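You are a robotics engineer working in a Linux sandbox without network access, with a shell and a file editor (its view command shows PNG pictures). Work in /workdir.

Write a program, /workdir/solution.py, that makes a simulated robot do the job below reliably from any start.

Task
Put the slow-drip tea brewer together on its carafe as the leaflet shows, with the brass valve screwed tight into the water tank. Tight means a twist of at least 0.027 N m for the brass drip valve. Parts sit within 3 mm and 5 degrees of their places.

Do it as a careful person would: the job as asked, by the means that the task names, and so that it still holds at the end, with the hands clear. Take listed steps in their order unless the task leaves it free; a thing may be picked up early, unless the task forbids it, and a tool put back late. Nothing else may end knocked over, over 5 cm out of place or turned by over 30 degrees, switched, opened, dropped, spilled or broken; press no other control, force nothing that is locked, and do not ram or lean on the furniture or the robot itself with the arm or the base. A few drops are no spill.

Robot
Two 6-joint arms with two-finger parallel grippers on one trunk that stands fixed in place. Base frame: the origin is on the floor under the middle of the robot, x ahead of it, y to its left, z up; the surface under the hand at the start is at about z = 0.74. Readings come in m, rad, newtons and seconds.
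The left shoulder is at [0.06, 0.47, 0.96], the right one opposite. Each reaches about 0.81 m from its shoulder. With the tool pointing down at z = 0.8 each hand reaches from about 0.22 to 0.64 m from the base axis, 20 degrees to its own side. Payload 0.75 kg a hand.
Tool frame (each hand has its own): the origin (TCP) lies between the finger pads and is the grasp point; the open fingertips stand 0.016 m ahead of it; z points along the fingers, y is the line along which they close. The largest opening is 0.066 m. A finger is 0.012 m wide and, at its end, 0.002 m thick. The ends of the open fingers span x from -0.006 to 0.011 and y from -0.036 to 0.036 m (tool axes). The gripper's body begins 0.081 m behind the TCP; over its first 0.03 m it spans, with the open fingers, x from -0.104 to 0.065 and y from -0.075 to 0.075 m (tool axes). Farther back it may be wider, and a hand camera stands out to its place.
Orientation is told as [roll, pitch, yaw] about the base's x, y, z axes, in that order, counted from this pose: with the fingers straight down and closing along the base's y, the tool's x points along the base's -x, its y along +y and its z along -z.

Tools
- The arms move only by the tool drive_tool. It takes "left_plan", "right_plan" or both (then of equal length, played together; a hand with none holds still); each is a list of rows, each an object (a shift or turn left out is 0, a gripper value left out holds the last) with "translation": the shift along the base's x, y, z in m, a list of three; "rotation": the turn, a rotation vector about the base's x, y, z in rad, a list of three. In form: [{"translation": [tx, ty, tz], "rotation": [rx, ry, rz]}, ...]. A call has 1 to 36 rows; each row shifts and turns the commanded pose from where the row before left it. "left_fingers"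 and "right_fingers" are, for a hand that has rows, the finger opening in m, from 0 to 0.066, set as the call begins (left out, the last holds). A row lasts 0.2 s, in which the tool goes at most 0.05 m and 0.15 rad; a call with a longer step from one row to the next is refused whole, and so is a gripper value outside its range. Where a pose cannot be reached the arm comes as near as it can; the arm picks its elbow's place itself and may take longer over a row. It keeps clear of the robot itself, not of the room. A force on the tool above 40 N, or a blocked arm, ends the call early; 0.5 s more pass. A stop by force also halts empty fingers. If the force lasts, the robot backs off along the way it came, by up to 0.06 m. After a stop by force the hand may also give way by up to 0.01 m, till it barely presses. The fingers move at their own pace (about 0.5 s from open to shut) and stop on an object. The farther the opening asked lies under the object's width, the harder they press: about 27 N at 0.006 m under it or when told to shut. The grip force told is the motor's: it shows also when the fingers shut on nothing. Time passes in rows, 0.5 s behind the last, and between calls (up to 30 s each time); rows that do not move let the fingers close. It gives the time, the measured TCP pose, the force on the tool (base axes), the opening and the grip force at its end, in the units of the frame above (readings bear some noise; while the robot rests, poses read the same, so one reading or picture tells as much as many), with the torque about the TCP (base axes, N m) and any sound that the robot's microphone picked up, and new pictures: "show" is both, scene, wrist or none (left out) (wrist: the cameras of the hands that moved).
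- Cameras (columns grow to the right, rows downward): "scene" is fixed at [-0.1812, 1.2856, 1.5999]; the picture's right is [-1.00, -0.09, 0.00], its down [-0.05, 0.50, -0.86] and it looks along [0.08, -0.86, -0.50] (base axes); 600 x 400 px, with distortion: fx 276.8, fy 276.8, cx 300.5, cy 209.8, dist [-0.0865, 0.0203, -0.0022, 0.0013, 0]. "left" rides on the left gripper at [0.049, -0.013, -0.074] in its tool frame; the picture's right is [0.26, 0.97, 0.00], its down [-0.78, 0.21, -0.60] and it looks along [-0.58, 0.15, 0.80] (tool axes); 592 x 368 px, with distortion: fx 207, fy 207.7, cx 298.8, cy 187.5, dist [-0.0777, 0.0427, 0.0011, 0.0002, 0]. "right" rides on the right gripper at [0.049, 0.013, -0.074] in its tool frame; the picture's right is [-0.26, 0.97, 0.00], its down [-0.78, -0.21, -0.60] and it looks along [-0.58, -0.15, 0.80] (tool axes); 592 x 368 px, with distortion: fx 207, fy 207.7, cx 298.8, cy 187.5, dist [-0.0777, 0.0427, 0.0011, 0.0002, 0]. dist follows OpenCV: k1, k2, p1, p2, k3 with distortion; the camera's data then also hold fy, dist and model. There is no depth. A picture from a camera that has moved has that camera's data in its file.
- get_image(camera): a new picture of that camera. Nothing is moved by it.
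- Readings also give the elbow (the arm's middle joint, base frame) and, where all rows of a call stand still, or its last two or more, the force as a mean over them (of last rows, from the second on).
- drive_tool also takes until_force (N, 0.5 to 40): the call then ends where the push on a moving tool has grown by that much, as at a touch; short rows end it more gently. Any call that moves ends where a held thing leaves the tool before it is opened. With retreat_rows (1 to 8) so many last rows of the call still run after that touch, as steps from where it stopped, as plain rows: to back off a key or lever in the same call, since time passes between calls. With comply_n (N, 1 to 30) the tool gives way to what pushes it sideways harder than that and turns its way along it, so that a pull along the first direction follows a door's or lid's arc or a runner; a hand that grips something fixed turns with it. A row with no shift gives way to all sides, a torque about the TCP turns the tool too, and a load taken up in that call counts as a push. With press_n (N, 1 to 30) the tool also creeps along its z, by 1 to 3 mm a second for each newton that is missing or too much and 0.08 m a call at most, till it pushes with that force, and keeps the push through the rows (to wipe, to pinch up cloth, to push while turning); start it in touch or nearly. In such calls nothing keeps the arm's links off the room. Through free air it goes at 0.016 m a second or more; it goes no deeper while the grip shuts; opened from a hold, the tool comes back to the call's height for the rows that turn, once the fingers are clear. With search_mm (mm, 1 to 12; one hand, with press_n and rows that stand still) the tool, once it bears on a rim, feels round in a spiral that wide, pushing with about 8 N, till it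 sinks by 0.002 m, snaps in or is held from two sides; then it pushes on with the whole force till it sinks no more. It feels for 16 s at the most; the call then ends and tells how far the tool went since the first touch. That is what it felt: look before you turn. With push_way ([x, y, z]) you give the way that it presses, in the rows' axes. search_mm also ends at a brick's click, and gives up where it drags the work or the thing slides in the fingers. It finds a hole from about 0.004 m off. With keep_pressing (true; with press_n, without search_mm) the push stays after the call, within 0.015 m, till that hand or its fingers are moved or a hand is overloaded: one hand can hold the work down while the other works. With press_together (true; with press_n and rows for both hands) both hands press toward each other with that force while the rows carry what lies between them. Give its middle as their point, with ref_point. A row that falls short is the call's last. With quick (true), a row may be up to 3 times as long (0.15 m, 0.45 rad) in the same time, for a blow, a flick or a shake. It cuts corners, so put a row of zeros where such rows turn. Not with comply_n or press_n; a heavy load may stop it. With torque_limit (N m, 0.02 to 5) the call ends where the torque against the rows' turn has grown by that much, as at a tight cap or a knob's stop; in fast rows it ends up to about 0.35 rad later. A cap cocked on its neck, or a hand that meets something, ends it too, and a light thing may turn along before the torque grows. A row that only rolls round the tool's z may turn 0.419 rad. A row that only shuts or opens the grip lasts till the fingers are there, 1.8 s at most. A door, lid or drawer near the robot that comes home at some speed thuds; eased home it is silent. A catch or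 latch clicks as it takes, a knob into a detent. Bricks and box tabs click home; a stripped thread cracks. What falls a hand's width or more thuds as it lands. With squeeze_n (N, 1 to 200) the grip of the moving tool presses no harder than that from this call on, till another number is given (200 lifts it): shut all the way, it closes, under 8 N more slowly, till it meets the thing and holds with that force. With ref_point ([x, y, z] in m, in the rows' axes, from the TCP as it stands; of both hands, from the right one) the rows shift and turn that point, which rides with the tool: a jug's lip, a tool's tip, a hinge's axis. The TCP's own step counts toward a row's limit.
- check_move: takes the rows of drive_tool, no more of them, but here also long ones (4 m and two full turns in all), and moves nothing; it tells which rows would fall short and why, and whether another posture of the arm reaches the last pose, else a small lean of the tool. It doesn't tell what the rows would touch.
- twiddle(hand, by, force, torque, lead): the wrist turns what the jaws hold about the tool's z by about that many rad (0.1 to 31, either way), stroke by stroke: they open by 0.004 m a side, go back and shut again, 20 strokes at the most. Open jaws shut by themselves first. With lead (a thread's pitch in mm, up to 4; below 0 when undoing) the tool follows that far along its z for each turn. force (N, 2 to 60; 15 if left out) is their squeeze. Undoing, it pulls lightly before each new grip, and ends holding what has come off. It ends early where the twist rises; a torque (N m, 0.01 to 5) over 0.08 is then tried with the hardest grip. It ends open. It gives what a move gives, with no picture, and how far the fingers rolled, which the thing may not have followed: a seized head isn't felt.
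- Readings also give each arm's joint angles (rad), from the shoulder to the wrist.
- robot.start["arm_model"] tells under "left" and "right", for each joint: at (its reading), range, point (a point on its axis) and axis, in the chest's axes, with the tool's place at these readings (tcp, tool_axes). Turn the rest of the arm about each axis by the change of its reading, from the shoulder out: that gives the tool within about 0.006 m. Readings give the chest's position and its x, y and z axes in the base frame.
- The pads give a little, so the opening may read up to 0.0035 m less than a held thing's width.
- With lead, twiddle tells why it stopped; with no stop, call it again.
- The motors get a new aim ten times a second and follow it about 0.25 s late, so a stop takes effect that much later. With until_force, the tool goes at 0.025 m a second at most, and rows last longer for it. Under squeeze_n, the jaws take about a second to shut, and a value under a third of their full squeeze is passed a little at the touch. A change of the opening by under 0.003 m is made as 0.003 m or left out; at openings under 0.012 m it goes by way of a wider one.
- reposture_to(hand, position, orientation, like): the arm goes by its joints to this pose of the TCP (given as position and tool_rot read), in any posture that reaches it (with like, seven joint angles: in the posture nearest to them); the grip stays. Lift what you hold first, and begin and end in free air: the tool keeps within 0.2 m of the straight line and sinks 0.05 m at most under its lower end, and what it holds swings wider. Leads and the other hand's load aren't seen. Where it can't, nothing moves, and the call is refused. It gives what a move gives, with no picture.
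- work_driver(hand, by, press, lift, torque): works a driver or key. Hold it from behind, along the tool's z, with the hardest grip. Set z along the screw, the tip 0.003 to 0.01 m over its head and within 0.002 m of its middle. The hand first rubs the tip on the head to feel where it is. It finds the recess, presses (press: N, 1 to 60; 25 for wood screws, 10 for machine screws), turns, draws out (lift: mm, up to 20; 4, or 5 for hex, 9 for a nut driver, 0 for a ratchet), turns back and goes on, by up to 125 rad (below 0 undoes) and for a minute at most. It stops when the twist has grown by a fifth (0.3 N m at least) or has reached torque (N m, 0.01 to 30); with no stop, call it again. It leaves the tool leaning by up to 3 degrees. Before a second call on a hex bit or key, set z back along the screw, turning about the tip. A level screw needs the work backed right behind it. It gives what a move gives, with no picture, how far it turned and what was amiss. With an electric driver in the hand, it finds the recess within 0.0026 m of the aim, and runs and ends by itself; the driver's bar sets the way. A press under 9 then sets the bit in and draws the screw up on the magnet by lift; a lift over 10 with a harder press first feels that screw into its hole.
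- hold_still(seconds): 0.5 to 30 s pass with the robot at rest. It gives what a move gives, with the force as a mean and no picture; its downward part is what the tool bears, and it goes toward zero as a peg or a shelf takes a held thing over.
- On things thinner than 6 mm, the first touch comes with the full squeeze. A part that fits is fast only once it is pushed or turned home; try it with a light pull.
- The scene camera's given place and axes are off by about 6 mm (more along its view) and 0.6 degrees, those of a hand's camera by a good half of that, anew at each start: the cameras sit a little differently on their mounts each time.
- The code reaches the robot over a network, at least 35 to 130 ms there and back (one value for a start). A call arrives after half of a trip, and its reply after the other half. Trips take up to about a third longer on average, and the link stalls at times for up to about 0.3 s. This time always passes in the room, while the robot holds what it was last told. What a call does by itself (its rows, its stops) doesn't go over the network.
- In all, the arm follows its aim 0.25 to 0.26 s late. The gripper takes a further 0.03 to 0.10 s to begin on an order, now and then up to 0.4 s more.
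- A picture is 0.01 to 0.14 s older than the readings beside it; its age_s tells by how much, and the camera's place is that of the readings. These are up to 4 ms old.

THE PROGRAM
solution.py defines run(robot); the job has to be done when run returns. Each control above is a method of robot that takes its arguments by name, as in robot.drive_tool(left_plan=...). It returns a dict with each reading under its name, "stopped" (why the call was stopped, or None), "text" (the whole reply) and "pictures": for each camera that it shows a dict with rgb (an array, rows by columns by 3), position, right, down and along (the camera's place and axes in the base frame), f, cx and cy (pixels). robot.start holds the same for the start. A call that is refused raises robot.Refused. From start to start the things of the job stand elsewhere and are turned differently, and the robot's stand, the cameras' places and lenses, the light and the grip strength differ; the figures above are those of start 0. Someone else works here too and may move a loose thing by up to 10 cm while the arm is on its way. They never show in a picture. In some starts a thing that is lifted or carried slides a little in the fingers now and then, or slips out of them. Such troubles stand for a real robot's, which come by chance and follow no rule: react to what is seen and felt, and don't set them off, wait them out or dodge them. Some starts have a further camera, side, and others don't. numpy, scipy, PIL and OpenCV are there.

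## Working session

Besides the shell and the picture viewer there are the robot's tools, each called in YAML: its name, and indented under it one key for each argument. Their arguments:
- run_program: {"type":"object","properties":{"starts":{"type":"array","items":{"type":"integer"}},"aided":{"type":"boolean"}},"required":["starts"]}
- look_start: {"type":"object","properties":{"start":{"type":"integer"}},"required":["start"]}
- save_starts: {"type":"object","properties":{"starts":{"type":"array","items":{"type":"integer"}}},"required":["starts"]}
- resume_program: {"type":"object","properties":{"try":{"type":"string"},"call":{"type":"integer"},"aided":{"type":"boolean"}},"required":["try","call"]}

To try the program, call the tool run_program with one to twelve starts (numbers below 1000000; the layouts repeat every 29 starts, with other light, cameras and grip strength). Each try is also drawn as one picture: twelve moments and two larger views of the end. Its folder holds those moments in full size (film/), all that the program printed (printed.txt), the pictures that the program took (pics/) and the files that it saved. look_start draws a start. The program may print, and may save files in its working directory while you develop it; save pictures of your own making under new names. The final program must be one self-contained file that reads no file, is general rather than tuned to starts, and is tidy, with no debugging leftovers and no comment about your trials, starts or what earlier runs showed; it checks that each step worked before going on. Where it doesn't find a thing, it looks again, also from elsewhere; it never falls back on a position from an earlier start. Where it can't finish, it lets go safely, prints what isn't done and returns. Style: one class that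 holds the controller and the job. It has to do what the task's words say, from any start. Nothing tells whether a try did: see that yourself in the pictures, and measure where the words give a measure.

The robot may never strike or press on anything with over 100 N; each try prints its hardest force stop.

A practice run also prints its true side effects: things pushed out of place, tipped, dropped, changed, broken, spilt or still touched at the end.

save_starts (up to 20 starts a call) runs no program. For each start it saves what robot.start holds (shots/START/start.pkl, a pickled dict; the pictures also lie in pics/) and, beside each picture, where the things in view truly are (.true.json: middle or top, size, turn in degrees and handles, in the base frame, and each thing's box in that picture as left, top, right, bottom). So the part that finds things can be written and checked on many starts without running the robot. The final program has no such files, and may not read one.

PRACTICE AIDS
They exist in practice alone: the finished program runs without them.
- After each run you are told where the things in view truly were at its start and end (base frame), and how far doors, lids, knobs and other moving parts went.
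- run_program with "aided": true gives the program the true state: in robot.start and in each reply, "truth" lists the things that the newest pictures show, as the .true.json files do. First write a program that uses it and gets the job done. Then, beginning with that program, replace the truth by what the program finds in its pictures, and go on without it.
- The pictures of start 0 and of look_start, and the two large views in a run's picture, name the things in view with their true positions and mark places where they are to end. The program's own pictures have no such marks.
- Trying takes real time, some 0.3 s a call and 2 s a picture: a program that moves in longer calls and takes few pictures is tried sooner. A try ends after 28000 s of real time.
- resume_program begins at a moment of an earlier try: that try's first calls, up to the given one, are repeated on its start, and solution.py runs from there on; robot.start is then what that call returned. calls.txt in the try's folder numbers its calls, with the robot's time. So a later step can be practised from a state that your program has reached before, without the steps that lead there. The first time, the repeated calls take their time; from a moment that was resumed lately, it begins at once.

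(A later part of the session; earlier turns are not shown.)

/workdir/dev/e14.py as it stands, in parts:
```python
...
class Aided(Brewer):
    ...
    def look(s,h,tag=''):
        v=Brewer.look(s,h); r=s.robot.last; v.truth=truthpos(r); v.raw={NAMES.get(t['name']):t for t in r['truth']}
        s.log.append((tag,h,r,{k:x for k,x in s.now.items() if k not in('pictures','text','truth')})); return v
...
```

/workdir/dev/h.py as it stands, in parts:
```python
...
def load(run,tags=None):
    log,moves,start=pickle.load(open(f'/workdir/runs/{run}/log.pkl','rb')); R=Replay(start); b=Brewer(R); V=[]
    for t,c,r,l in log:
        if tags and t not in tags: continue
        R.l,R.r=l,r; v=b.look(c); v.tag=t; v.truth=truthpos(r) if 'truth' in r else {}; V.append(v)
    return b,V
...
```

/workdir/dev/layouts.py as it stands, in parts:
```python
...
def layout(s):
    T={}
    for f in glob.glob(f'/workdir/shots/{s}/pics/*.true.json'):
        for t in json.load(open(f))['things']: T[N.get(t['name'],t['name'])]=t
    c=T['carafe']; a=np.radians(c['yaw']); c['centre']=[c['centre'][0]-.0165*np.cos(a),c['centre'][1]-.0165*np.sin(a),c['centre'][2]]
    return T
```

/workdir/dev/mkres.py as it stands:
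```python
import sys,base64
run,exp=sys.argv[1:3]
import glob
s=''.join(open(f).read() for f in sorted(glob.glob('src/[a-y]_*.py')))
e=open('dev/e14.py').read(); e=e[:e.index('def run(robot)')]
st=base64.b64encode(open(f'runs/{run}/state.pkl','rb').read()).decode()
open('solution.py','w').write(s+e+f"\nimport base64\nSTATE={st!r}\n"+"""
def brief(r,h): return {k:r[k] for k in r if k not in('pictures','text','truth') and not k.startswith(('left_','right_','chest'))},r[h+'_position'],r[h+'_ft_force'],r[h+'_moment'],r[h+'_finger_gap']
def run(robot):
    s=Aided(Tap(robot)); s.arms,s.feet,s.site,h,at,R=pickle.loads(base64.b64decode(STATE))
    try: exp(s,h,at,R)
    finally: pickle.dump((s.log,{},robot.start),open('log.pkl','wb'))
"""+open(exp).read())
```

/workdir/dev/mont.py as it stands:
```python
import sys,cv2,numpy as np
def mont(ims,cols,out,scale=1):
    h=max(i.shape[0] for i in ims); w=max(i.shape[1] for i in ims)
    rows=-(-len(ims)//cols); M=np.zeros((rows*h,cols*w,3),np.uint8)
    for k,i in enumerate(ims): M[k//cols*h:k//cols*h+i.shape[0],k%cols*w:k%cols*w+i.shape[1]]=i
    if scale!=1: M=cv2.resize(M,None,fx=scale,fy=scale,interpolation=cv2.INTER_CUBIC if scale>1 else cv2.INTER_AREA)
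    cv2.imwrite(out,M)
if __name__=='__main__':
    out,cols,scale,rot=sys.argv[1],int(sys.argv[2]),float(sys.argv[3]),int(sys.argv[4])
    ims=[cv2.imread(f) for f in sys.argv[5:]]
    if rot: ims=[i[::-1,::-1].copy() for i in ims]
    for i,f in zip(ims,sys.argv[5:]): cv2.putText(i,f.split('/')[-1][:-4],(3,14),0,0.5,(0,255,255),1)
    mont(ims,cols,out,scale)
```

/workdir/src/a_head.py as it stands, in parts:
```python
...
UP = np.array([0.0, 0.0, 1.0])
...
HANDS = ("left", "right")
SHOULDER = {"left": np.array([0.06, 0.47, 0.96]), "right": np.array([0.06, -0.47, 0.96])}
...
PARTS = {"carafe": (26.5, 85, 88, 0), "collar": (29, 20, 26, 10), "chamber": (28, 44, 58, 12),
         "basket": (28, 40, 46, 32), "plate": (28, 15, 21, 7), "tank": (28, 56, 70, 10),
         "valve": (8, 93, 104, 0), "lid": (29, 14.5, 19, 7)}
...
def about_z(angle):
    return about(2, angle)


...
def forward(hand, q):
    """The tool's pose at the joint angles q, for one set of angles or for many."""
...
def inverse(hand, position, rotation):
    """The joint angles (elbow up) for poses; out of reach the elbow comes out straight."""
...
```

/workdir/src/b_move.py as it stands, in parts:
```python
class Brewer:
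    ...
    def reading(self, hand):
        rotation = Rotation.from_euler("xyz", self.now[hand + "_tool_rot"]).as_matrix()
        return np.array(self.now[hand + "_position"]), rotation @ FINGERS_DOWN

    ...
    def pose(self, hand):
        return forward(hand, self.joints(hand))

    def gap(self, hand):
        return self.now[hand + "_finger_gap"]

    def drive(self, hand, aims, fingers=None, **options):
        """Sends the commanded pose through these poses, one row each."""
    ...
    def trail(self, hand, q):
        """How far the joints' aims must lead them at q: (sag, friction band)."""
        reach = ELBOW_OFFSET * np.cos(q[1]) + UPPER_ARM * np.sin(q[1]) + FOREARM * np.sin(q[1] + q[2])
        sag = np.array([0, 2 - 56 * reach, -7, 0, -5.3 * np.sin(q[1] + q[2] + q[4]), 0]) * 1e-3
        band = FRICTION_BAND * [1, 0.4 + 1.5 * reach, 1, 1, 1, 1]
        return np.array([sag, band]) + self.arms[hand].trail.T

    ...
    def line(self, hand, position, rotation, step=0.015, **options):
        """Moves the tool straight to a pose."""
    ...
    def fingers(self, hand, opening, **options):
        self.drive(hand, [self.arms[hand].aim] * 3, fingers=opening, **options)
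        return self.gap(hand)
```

resume_program:
  try: "026_start1"
  call: 332
  aided: true

```text
start 1: the program ran to its end; ended at 419 s after 52 calls; force stops 0; side effects: db valve is still touched; picture: runs/031_start1/film.png
truly, at the start (base frame, m): glass carafe middle [0.467, 0.003, 0.784], turned -154.0 degrees; black collar middle [0.329, 0.117, 0.753], turned 15.0 degrees; short glass chamber middle [0.554, -0.357, 0.769], turned -103.0 degrees; steel flower basket middle [0.326, -0.142, 0.763], turned 138.0 degrees; copper shower plate middle [0.458, -0.24, 0.75], turned 141.0 degrees; blue-striped water tank middle [0.587, -0.19, 0.775], turned 87.0 degrees; bamboo lid middle [0.547, 0.181, 0.749], turned -65.0 degrees; brass drip valve middle [0.387, 0.248, 0.803], turned -110.0 degrees; bamboo valve holder middle [0.387, 0.248, 0.751], turned -110.0 degrees; leaflet middle [0.768, 0.006, 0.873], turned -92.0 degrees
truly, at the end (base frame, m): glass carafe middle [0.325, 0.07, 0.784], turned -160.0 degrees; black collar middle [0.34, 0.076, 0.831], turned 13.0 degrees; short glass chamber middle [0.34, 0.076, 0.861], turned -58.0 degrees; steel flower basket middle [0.34, 0.077, 0.881], turned 149.0 degrees; copper shower plate middle [0.339, 0.077, 0.908], turned 175.0 degrees; blue-striped water tank middle [0.339, 0.079, 0.944], turned 122.0 degrees; bamboo lid middle [0.547, 0.181, 0.749], turned -65.0 degrees; brass drip valve middle [0.339, 0.079, 0.967], turned -130.0 degrees; bamboo valve holder middle [0.387, 0.248, 0.751], turned -110.0 degrees
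near 26
above (-6, 0) [-6.4  0.1 18.6] F 2.6 V-T [-6.  0. 22.] 0 T [0.338, 0.076, 0.943] 0
  down [-6.1 -0.2 11.2] F 10.7 V-T [-6. -1. 14.] 1 T [0.338, 0.076, 0.943] 0
above (0, 5) [ 1.4  4.2 18.1] F -8.9 V-T [ 1.  4. 21.] 1 T [0.338, 0.076, 0.943] 0
  down [0.9 4.8 4.4] F 7.1 V-T [0. 0. 7.] 1 T [0.339, 0.079, 0.944] 1
```

```bash
cd /workdir && cat > dev/x10.py <<'E'
def exp(s,h,at,R):
    a=s.arms[h]
    def tell(tag):
        v=s.look(h,'in valve'); t=v.raw['valve']; k=v.raw['tank']; print(tag,s.robot.n,(s.pose(h)[0]-at)*1e3,'F',s.now[h+'_ft_force'][2],'M',s.now[h+'_moment'][2],'q6 %.2f'%inverse(h,*s.reading(h))[5],'V',t['centre'],t['tilt'],'T',k['yaw'],k['tilt'],'rel',(k['yaw']-t['yaw'])%360,s.gap(h))
    def roll(to,step=0.14,**o):
        q=inverse(h,*a.aim); by=to-q[5]; n=int(abs(by)/step)+1
        return s.drive(h,[forward(h,q+[0,0,0,0,0,by*i/n]) for i in range(1,n+1)],**o)
    def bear(F):
        q=inverse(h,*s.reading(h)); sag,band=s.trail(h,q); lever=np.array([forward(h,q)[0][2]-forward(h,q+1e-4*e)[0][2] for e in np.eye(6)])/1e-4
        aim=q+sag+np.array([0,band[1]*(F>0)+F*lever[1]/200,F*lever[2]/280,0,0,0]); q0=inverse(h,*a.aim)
        s.drive(h,[forward(h,x) for x in np.linspace(q0,aim,3)[1:]]); a.way=np.zeros(6)
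    home=s.pose(h)[0]
    for r,F in enumerate((5,5,5,8,10,12,14)):
        bear(F); tell('press %s'%F); ok=roll(2.5,torque_limit=0.06,step=0.14 if r<3 else 0.07); tell('  roll')
        bear(0); s.fingers(h,0.028); roll(-2.5); s.line(h,home-UP*0.001*min(r+1,3),R@about_z(-2.5-inverse(h,at,R)[5])); tell('  back'); s.fingers(h,0.0)
E
python dev/mkres.py 027_start1 dev/x10.py
```

```text
(no output)
```

resume_program:
  try: "027_start1"
  call: 369
  aided: true

```text
start 1: the program ran to its end; ended at 558 s after 92 calls; force stops 0; side effects: db valve is still touched; picture: runs/032_start1/film.png
truly, at the start (base frame, m): glass carafe middle [0.467, 0.003, 0.784], turned -154.0 degrees; black collar middle [0.329, 0.117, 0.753], turned 15.0 degrees; short glass chamber middle [0.554, -0.357, 0.769], turned -103.0 degrees; steel flower basket middle [0.326, -0.142, 0.763], turned 138.0 degrees; copper shower plate middle [0.458, -0.24, 0.75], turned 141.0 degrees; blue-striped water tank middle [0.587, -0.19, 0.775], turned 87.0 degrees; bamboo lid middle [0.547, 0.181, 0.749], turned -65.0 degrees; brass drip valve middle [0.387, 0.248, 0.803], turned -110.0 degrees; bamboo valve holder middle [0.387, 0.248, 0.751], turned -110.0 degrees; leaflet middle [0.768, 0.006, 0.873], turned -92.0 degrees
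truly, at the end (base frame, m): glass carafe middle [0.325, 0.07, 0.784], turned -161.0 degrees; black collar middle [0.341, 0.076, 0.831], turned 8.0 degrees; short glass chamber middle [0.341, 0.076, 0.861], turned -69.0 degrees; steel flower basket middle [0.341, 0.075, 0.881], turned 102.0 degrees; copper shower plate middle [0.341, 0.075, 0.908], turned 125.0 degrees; blue-striped water tank middle [0.34, 0.074, 0.943], turned 174.0 degrees; bamboo lid middle [0.547, 0.181, 0.749], turned -65.0 degrees; brass drip valve middle [0.34, 0.074, 0.964], turned -78.0 degrees; bamboo valve holder middle [0.387, 0.248, 0.751], turned -110.0 degrees
 T 122.0 0 rel 253.0 0.0144
  roll 6 [-0.6 -0.7  3.3] F 17.3 M 0.08 q6 2.49 V [0.342, 0.072, 0.966] 1 T 122.0 1 rel 35.0 0.0144
  back 12 [-0.7 -0.7  3.1] F -7.9 M 0.05 q6 -2.49 V [0.339, 0.075, 0.966] 0 T 122.0 0 rel 35.0 0.0284
press 5 16 [-0.5 -1.   2.4] F 3.8 M 0.01 q6 -2.49 V [0.34, 0.075, 0.966] 0 T 122.0 0 rel 34.0 0.0144
  roll 19 [ 1.6 -0.3  0.6] F 10.9 M 0.03 q6 2.50 V [0.338, 0.074, 0.965] 0 T 121.0 0 rel 319.0 0.014
  back 25 [-0.8 -0.4  4.6] F -4.4 M 0.03 q6 -2.49 V [0.338, 0.074, 0.965] 0 T 121.0 0 rel 319.0 0.028
press 5 29 [-1.6 -0.3  4.5] F 14.3 M -0.02 q6 -2.49 V [0.338, 0.074, 0.965] 0 T 121.0 0 rel 319.0 0.0144
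  roll 32 [-0.4 -0.3  2.7] F 15.6 M 0.09 q6 2.49 V [0.339, 0.073, 0.963] 0 T 121.0 0 rel 244.0 0.0144
  back 38 [ 0.3 -1.1  2.5] F 7.3 M 0.04 q6 -2.49 V [0.339, 0.073, 0.964] 0 T 121.0 0 rel 244.0 0.0284
press 8 42 [ 0.5 -1.3  1.8] F 9.2 M -0.01 q6 -2.49 V [0.34, 0.073, 0.963] 0 T 121.0 0 rel 244.0 0.0146
  call 43 drive_tool ['stopped: stopped in row 10 (left hand): the torque grew by the amount asked; the commanded pose is now the measured one']
  roll 45 [ 0.7 -2.  -0.6] F 1.4 M -0.04 q6 -1.90 V [0.342, 0.073, 0.964] 0 T 113.0 0 rel 252.0 0.0144
  back 51 [1. 1. 3.] F 0.0 M -0.05 q6 -2.49 V [0.342, 0.073, 0.963] 0 T 113.0 0 rel 252.0 0.0284
press 10 55 [1.1 2.5 2.7] F 7.7 M -0.02 q6 -2.49 V [0.341, 0.074, 0.963] 0 T 113.0 0 rel 252.0 0.0144
  roll 59 [3.1 1.9 1.6] F 16.6 M 0.08 q6 2.48 V [0.344, 0.076, 0.964] 1 T -166.0 1 rel 253.0 0.0144
  back 65 [ 1.  -0.8 12.1] F 6.6 M 0.08 q6 -2.50 V [0.34, 0.075, 0.963] 0 T -163.0 0 rel 253.0 0.0284
press 12 69 [ 1.3  0.3 11.3] F 8.8 M -0.08 q6 -2.51 V [0.342, 0.075, 0.963] 0 T -161.0 0 rel 253.0 0.0144
  call 70 drive_tool ['stopped: stopped in row 9 (left hand): the torque grew by the amount asked; the commanded pose is now the measured one']
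  roll 72 [ 1.  -0.3 10. ] F 0.1 M -0.03 q6 -1.97 V [0.343, 0.075, 0.963] 0 T 177.0 0 rel 251.0 0.0144
  back 78 [-0.2  1.5  8.3] F 4.1 M 0.01 q6 -2.50 V [0.342, 0.074, 0.963] 0 T 178.0 0 rel 252.0 0.0284
press 14 82 [0.7 1.7 7.5] F 12.1 M -0.02 q6 -2.51 V [0.341, 0.075, 0.963] 0 T 178.0 0 rel 252.0 0.0144
  call 83 drive_tool ['stopped: stopped in row 3 (left hand): the torque grew by the amount asked; the commanded pose is now the measured one']
  roll 85 [0.9 1.3 7. ] F 0.0 M -0.04 q6 -2.41 V [0.341, 0.074, 0.963] 0 T 174.0 0 rel 253.0 0.0144
  back 91 [-0.7  0.6  7.6] F -3.9 M 0.05 q6 -2.49 V [0.341, 0.074, 0.963] 0 T 174.0 0 rel 253.0 0.0284
```

```bash
cd /workdir && cat runs/032_start1/printed.txt | head -9| cut -c1-220
```

```text
press 5 3 [-0.3  0.   3.6] F 2.3 M 0.0 q6 0.00 V [0.338, 0.076, 0.966] 0 T 122.0 0 rel 253.0 0.0144
  roll 6 [-0.6 -0.7  3.3] F 17.3 M 0.08 q6 2.49 V [0.342, 0.072, 0.966] 1 T 122.0 1 rel 35.0 0.0144
  back 12 [-0.7 -0.7  3.1] F -7.9 M 0.05 q6 -2.49 V [0.339, 0.075, 0.966] 0 T 122.0 0 rel 35.0 0.0284
press 5 16 [-0.5 -1.   2.4] F 3.8 M 0.01 q6 -2.49 V [0.34, 0.075, 0.966] 0 T 122.0 0 rel 34.0 0.0144
  roll 19 [ 1.6 -0.3  0.6] F 10.9 M 0.03 q6 2.50 V [0.338, 0.074, 0.965] 0 T 121.0 0 rel 319.0 0.014
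  back 25 [-0.8 -0.4  4.6] F -4.4 M 0.03 q6 -2.49 V [0.338, 0.074, 0.965] 0 T 121.0 0 rel 319.0 0.028
press 5 29 [-1.6 -0.3  4.5] F 14.3 M -0.02 q6 -2.49 V [0.338, 0.074, 0.965] 0 T 121.0 0 rel 319.0 0.0144
  roll 32 [-0.4 -0.3  2.7] F 15.6 M 0.09 q6 2.49 V [0.339, 0.073, 0.963] 0 T 121.0 0 rel 244.0 0.0144
  back 38 [ 0.3 -1.1  2.5] F 7.3 M 0.04 q6 -2.49 V [0.339, 0.073, 0.964] 0 T 121.0 0 rel 244.0 0.0284
```

```bash
cd /workdir/dev && cat > v1.py <<'E'
from h import *
ims=[]
for run,ks in (('026_start1',(1,3,8)),('011_start7',(1,3,9)),('011_start15',(1,3,9))):
    b,V=load(run); V=[v for v in V]
    for k in ks: ims.append(V[k].rgb[::-1,::-1,::-1].copy())
    print(run,len(V),[v.tag for v in V[:20]])
mont(ims,3,'/workdir/pics/m.png',1)
E
python v1.py
```

```text
026_start1 78 ['survey', 'survey', 'survey', 'survey', 'survey', 'survey', 'survey', 'survey', 'survey', 'survey', 'survey', 'survey', 'survey', 'survey', 'pick collar', 'open collar', 'shut collar', 'lift collar', 'hover collar', 'near collar']
011_start7 22 ['survey', 'survey', 'survey', 'survey', 'survey', 'gap', 'gap', 'gap', 'gap', 'survey', 'survey', 'survey', 'survey', 'survey', 'survey', 'survey', 'gap', 'gap', 'gap', 'gap']
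011_start15 22 ['survey', 'survey', 'survey', 'survey', 'survey', 'gap', 'gap', 'gap', 'gap', 'survey', 'survey', 'survey', 'survey', 'survey', 'survey', 'survey', 'gap', 'gap', 'gap', 'gap']
```

View /workdir/pics/m.png

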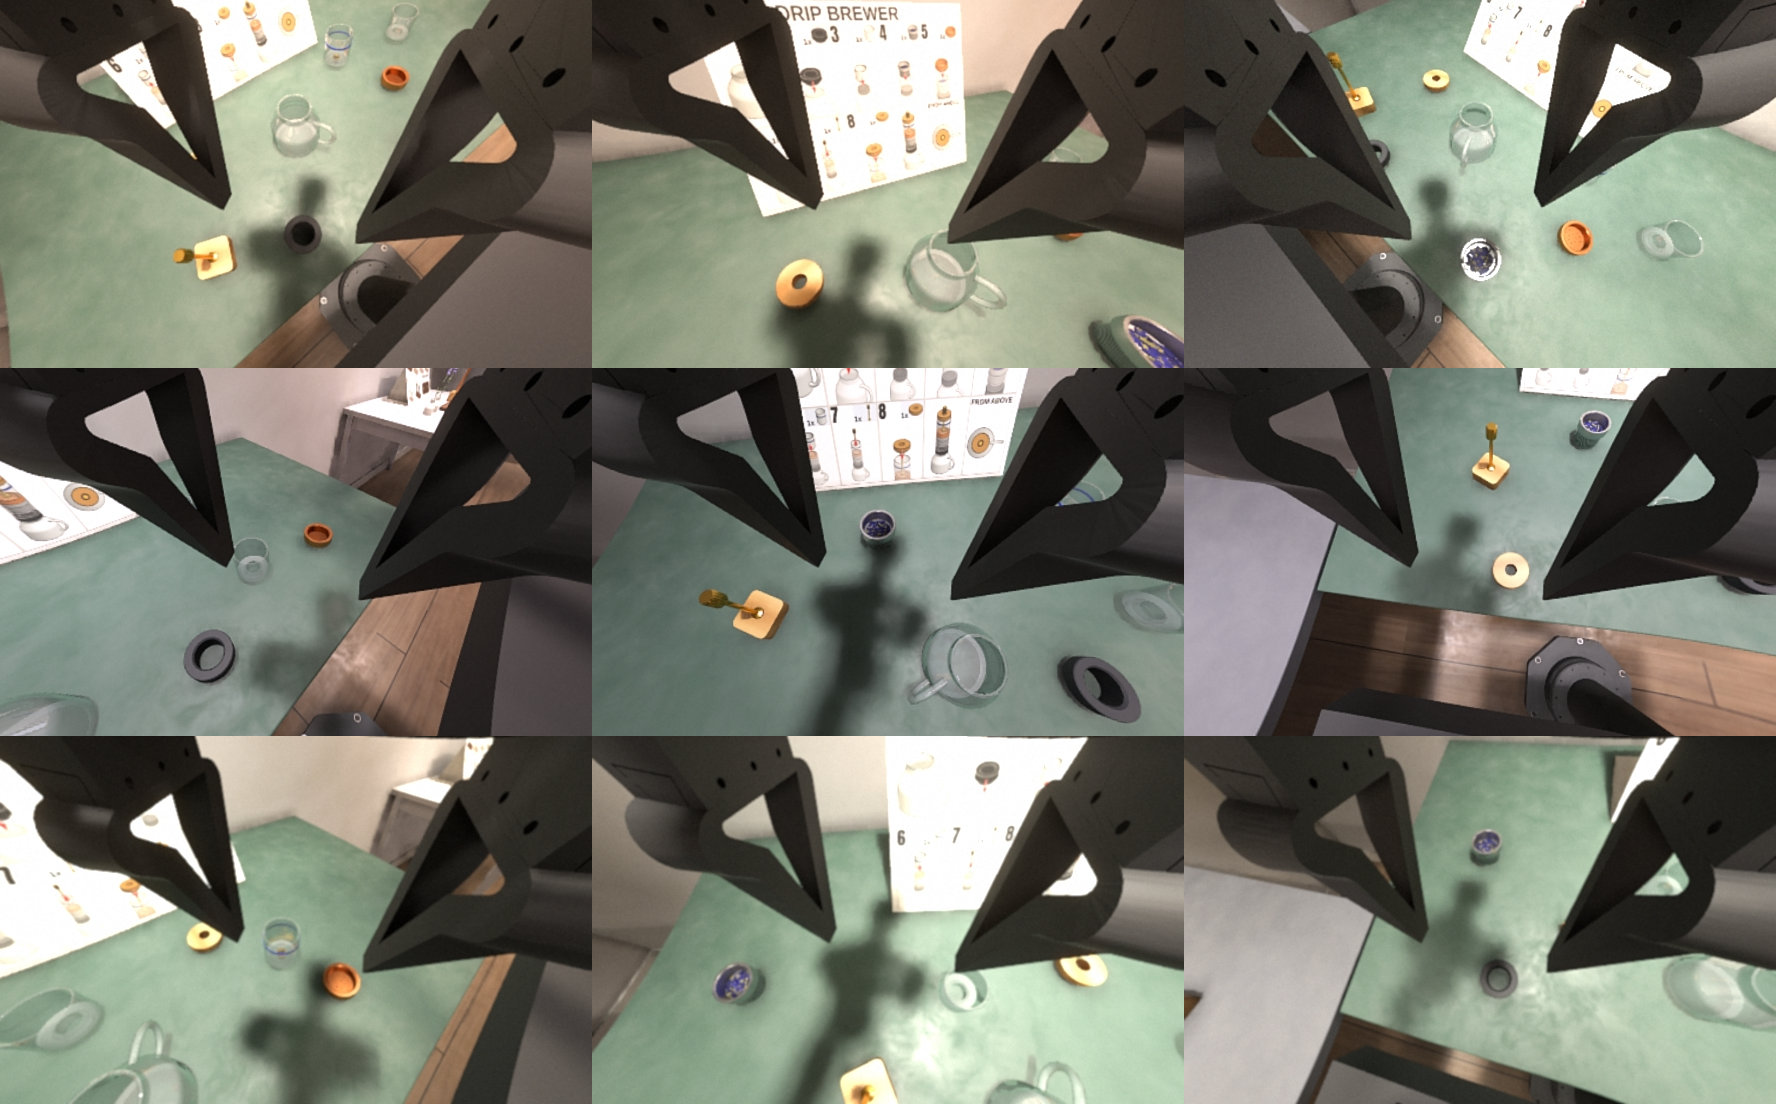

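```bash
cd /workdir/dev && cat layouts.py p2.py && cat > v2.py <<'E'
from h import *
from layouts import *
import layouts
print([k for k in dir(layouts) if not k.startswith('_')])
E
python v2.py
```

```text
import json,glob,numpy as np
N={'glass carafe':'carafe','black collar':'collar','short glass chamber':'chamber','steel flower basket':'basket','copper shower plate':'plate','blue-striped water tank':'tank','bamboo lid':'lid','brass drip valve':'valve','leaflet':'leaflet'}
def layout(s):
    T={}
    for f in glob.glob(f'/workdir/shots/{s}/pics/*.true.json'):
        for t in json.load(open(f))['things']: T[N.get(t['name'],t['name'])]=t
    c=T['carafe']; a=np.radians(c['yaw']); c['centre']=[c['centre'][0]-.0165*np.cos(a),c['centre'][1]-.0165*np.sin(a),c['centre'][2]]
    return T
from h import *
from layouts import layout
start=pickle.load(open('/workdir/shots/0/start.pkl','rb')); b=Brewer(Replay(start))
EDGE={1:.25,2:.3,5:.21,6:.25,7:.295,8:.35,10:.255,13:.21,15:.25,16:.35,19:.25,24:.25}
def setq(h,p,R): b.now=dict(b.now); b.now[h+'_position']=p; b.now[h+'_tool_rot']=Rotation.from_matrix(R@FINGERS_DOWN).as_euler('xyz')
def carry(n,goal):
    p=b.plan_carry(n,b.feet,goal)
    if not p: return None
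    h=p.hand; a=b.arms[h]; setq(h,np.array([.3,.55 if h=='left' else -.55,1.08]),attitude(0)); at,R=b.grip_pose(n,b.feet[n],p.pick); o=''
    try:
        b.route(h,at-R[:,2]*STANDOFF,R); setq(h,at+0.03*UP,R); a.load=SimpleNamespace(name=n,foot=(b.feet[n]-at)@R)
        at,R=b.grip_pose(n,goal,p.put); path=b.route(h,at+UP*(RISE[n]*MM if goal[2]>0.76 else 0.03),R); o='^%.0f'%(forward(h,path)[0][:,2].max()*100-74)
    except Trouble as e: o='!!ROUTE'
    a.load=None; b.feet[n]=goal
    return n[:4]+('' if norm(goal[:2]-b.site)<.001 else '*')+':'+h[0]+'%.0f'%np.degrees(p.lean)+'/%.0f'%(p.merit*1e3)+o
for s in [int(a) for a in sys.argv[1:]] or range(29):
    T=layout(s); b.feet={n:np.array(T[n]['centre'][:2]+[T[n]['foot_top_z'][0]]) for n in PARTS if n in T}
    b.table_edge=EDGE.get(s,min(min(f[0] for f in b.feet.values())-0.055,0.35))
    t=time.time(); b.site=b.choose_site(); out=[]
    def aside(n):
        sp=b.free_spot(n); out.append(carry(n,sp) if sp is not None else n+':NOSPOT')
    for n in b.in_the_way(b.site)[0]: aside(n)
    for n in b.feet:
        goal=np.r_[b.site,TABLE+b.seat(n)]
        if norm(goal-b.feet[n])<.001: continue
        r=carry(n,goal)
        if not r: aside(n); r=carry(n,goal)
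        out.append(r or n+':FAIL')
    print(s,round(b.table_edge,2),(b.site*100).round(),*out,round(time.time()-t),flush=True)
['N', 'glob', 'json', 'layout', 'np']
```

```bash
cd /workdir/dev && cat > v2.py <<'E'
from h import *
from layouts import layout
im=np.full((700,1300,3),255,np.uint8); col=dict(carafe=(200,200,0),collar=(0,0,0),chamber=(150,150,150),basket=(200,0,120),plate=(0,80,220),tank=(255,0,0),valve=(0,160,0),lid=(0,200,255),leaflet=(0,0,255))
P={}
for s in range(29):
    for n,t in layout(s).items():
        if n in col: P.setdefault(n,[]).append(t['centre'][:2])
for n,p in P.items():
    p=np.array(p); print(n,len(p),p.min(0)*1e3,p.max(0)*1e3,'dist to nearer shoulder max',max(min(norm(x-SHOULDER[h][:2]) for h in HANDS) for x in p).round(3))
print(sorted(np.round(norm(np.array(P['valve'])-SHOULDER['left'][:2],axis=1),3).tolist()))
D={}
for s in range(29):
    T=layout(s); ns=[n for n in T if n in PARTS]
    for a in ns:
        D.setdefault(a,[]).append(min(norm(np.subtract(T[a]['centre'][:2],T[c]['centre'][:2])) for c in ns if c!=a))
print({k:round(min(v),3) for k,v in D.items()})
E
python v2.py; timeout 570 python p2.py 0 3 14 24 8 16
```

```text
carafe 29 [ 307.1 -348.1] [714.6 322.7] dist to nearer shoulder max 0.68
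collar 29 [ 316. -146.] [612. 469.] dist to nearer shoulder max 0.597
chamber 29 [ 296. -357.] [618. 217.] dist to nearer shoulder max 0.678
basket 28 [ 296. -144.] [705. 503.] dist to nearer shoulder max 0.704
plate 29 [ 292. -350.] [607. 139.] dist to nearer shoulder max 0.628
tank 29 [ 285. -343.] [697. 221.] dist to nearer shoulder max 0.719
lid 29 [289. -39.] [658. 453.] dist to nearer shoulder max 0.677
valve 29 [290. 158.] [586. 457.] dist to nearer shoulder max 0.569
leaflet 2 [768.   6.] [773. 197.] dist to nearer shoulder max 0.846
[0.266, 0.278, 0.293, 0.329, 0.333, 0.344, 0.359, 0.372, 0.385, 0.395, 0.395, 0.409, 0.411, 0.415, 0.416, 0.438, 0.442, 0.449, 0.457, 0.468, 0.474, 0.487, 0.49, 0.498, 0.507, 0.533, 0.54, 0.549, 0.569]
{'carafe': np.float64(0.109), 'collar': np.float64(0.092), 'chamber': np.float64(0.104), 'basket': np.float64(0.085), 'plate': np.float64(0.087), 'tank': np.float64(0.095), 'lid': np.float64(0.085), 'valve': np.float64(0.085)}
0 0.23 [32. 11.] lid*:l0/44^9 cara:l9/58^15 coll:l0/39^15 cham:l24/47^20 bask:l0/37^24 plat:l17/32^23 tank:l0/60^28 valv:l0/49^40 lid:l0/37^33 11
3 0.35 [53. 35.] coll*:l0/60^6 cara:l31/47^22 coll:l0/39^15 cham*:r0/60^8 cham:l31/45^22 bask:l9/35^25 plat*:r17/56^6 plat:l37/24^25 tank:l0/59^30 valv:l0/48^39 lid:l0/37^33 10
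14 0.26 [47. 22.] lid*:l0/60^6 cara:l0/60^15 coll:l31/26^16 cham*:r0/60^8 cham:l31/45^22 bask:l0/37^24 plat*:r17/54^6 plat:l9/35^25 tank:NOSPOT tank:FAIL valv:l0/59^35 lid:l0/56^32 19
24 0.25 [46. 20.] lid*:l0/60^6 cara*:r9/58^29 cara:l37/43^28 coll:l24/33^16 cham:l9/53^22 bask:l0/37^24 plate:NOSPOT plate:FAIL tank:l37/49^27 valv:l0/48^39 lid:l0/37^33 15
8 0.35 [51. 28.] lid*:l0/59^12 cara:l31/47^25 coll:l0/39^15 cham*:r0/60^8 cham:l37/40^22 bask:l0/37^24 plat:l17/33^25 tank*:r0/60^10 tank:l42/43^29 valv:l0/48^39 lid:l0/37^34 12
16 0.35 [52. 30.] lid*:l0/56^6 cara:l31/47^25 coll:l0/39^18 cham:l37/40^22 bask*:r31/51^8 bask:l0/37^24 plat*:r0/60^6 plat:l42/21^25 tank*:r37/50^10 tank:l42/44^29 valv:l0/48^39 lid:l0/37^34 15
```

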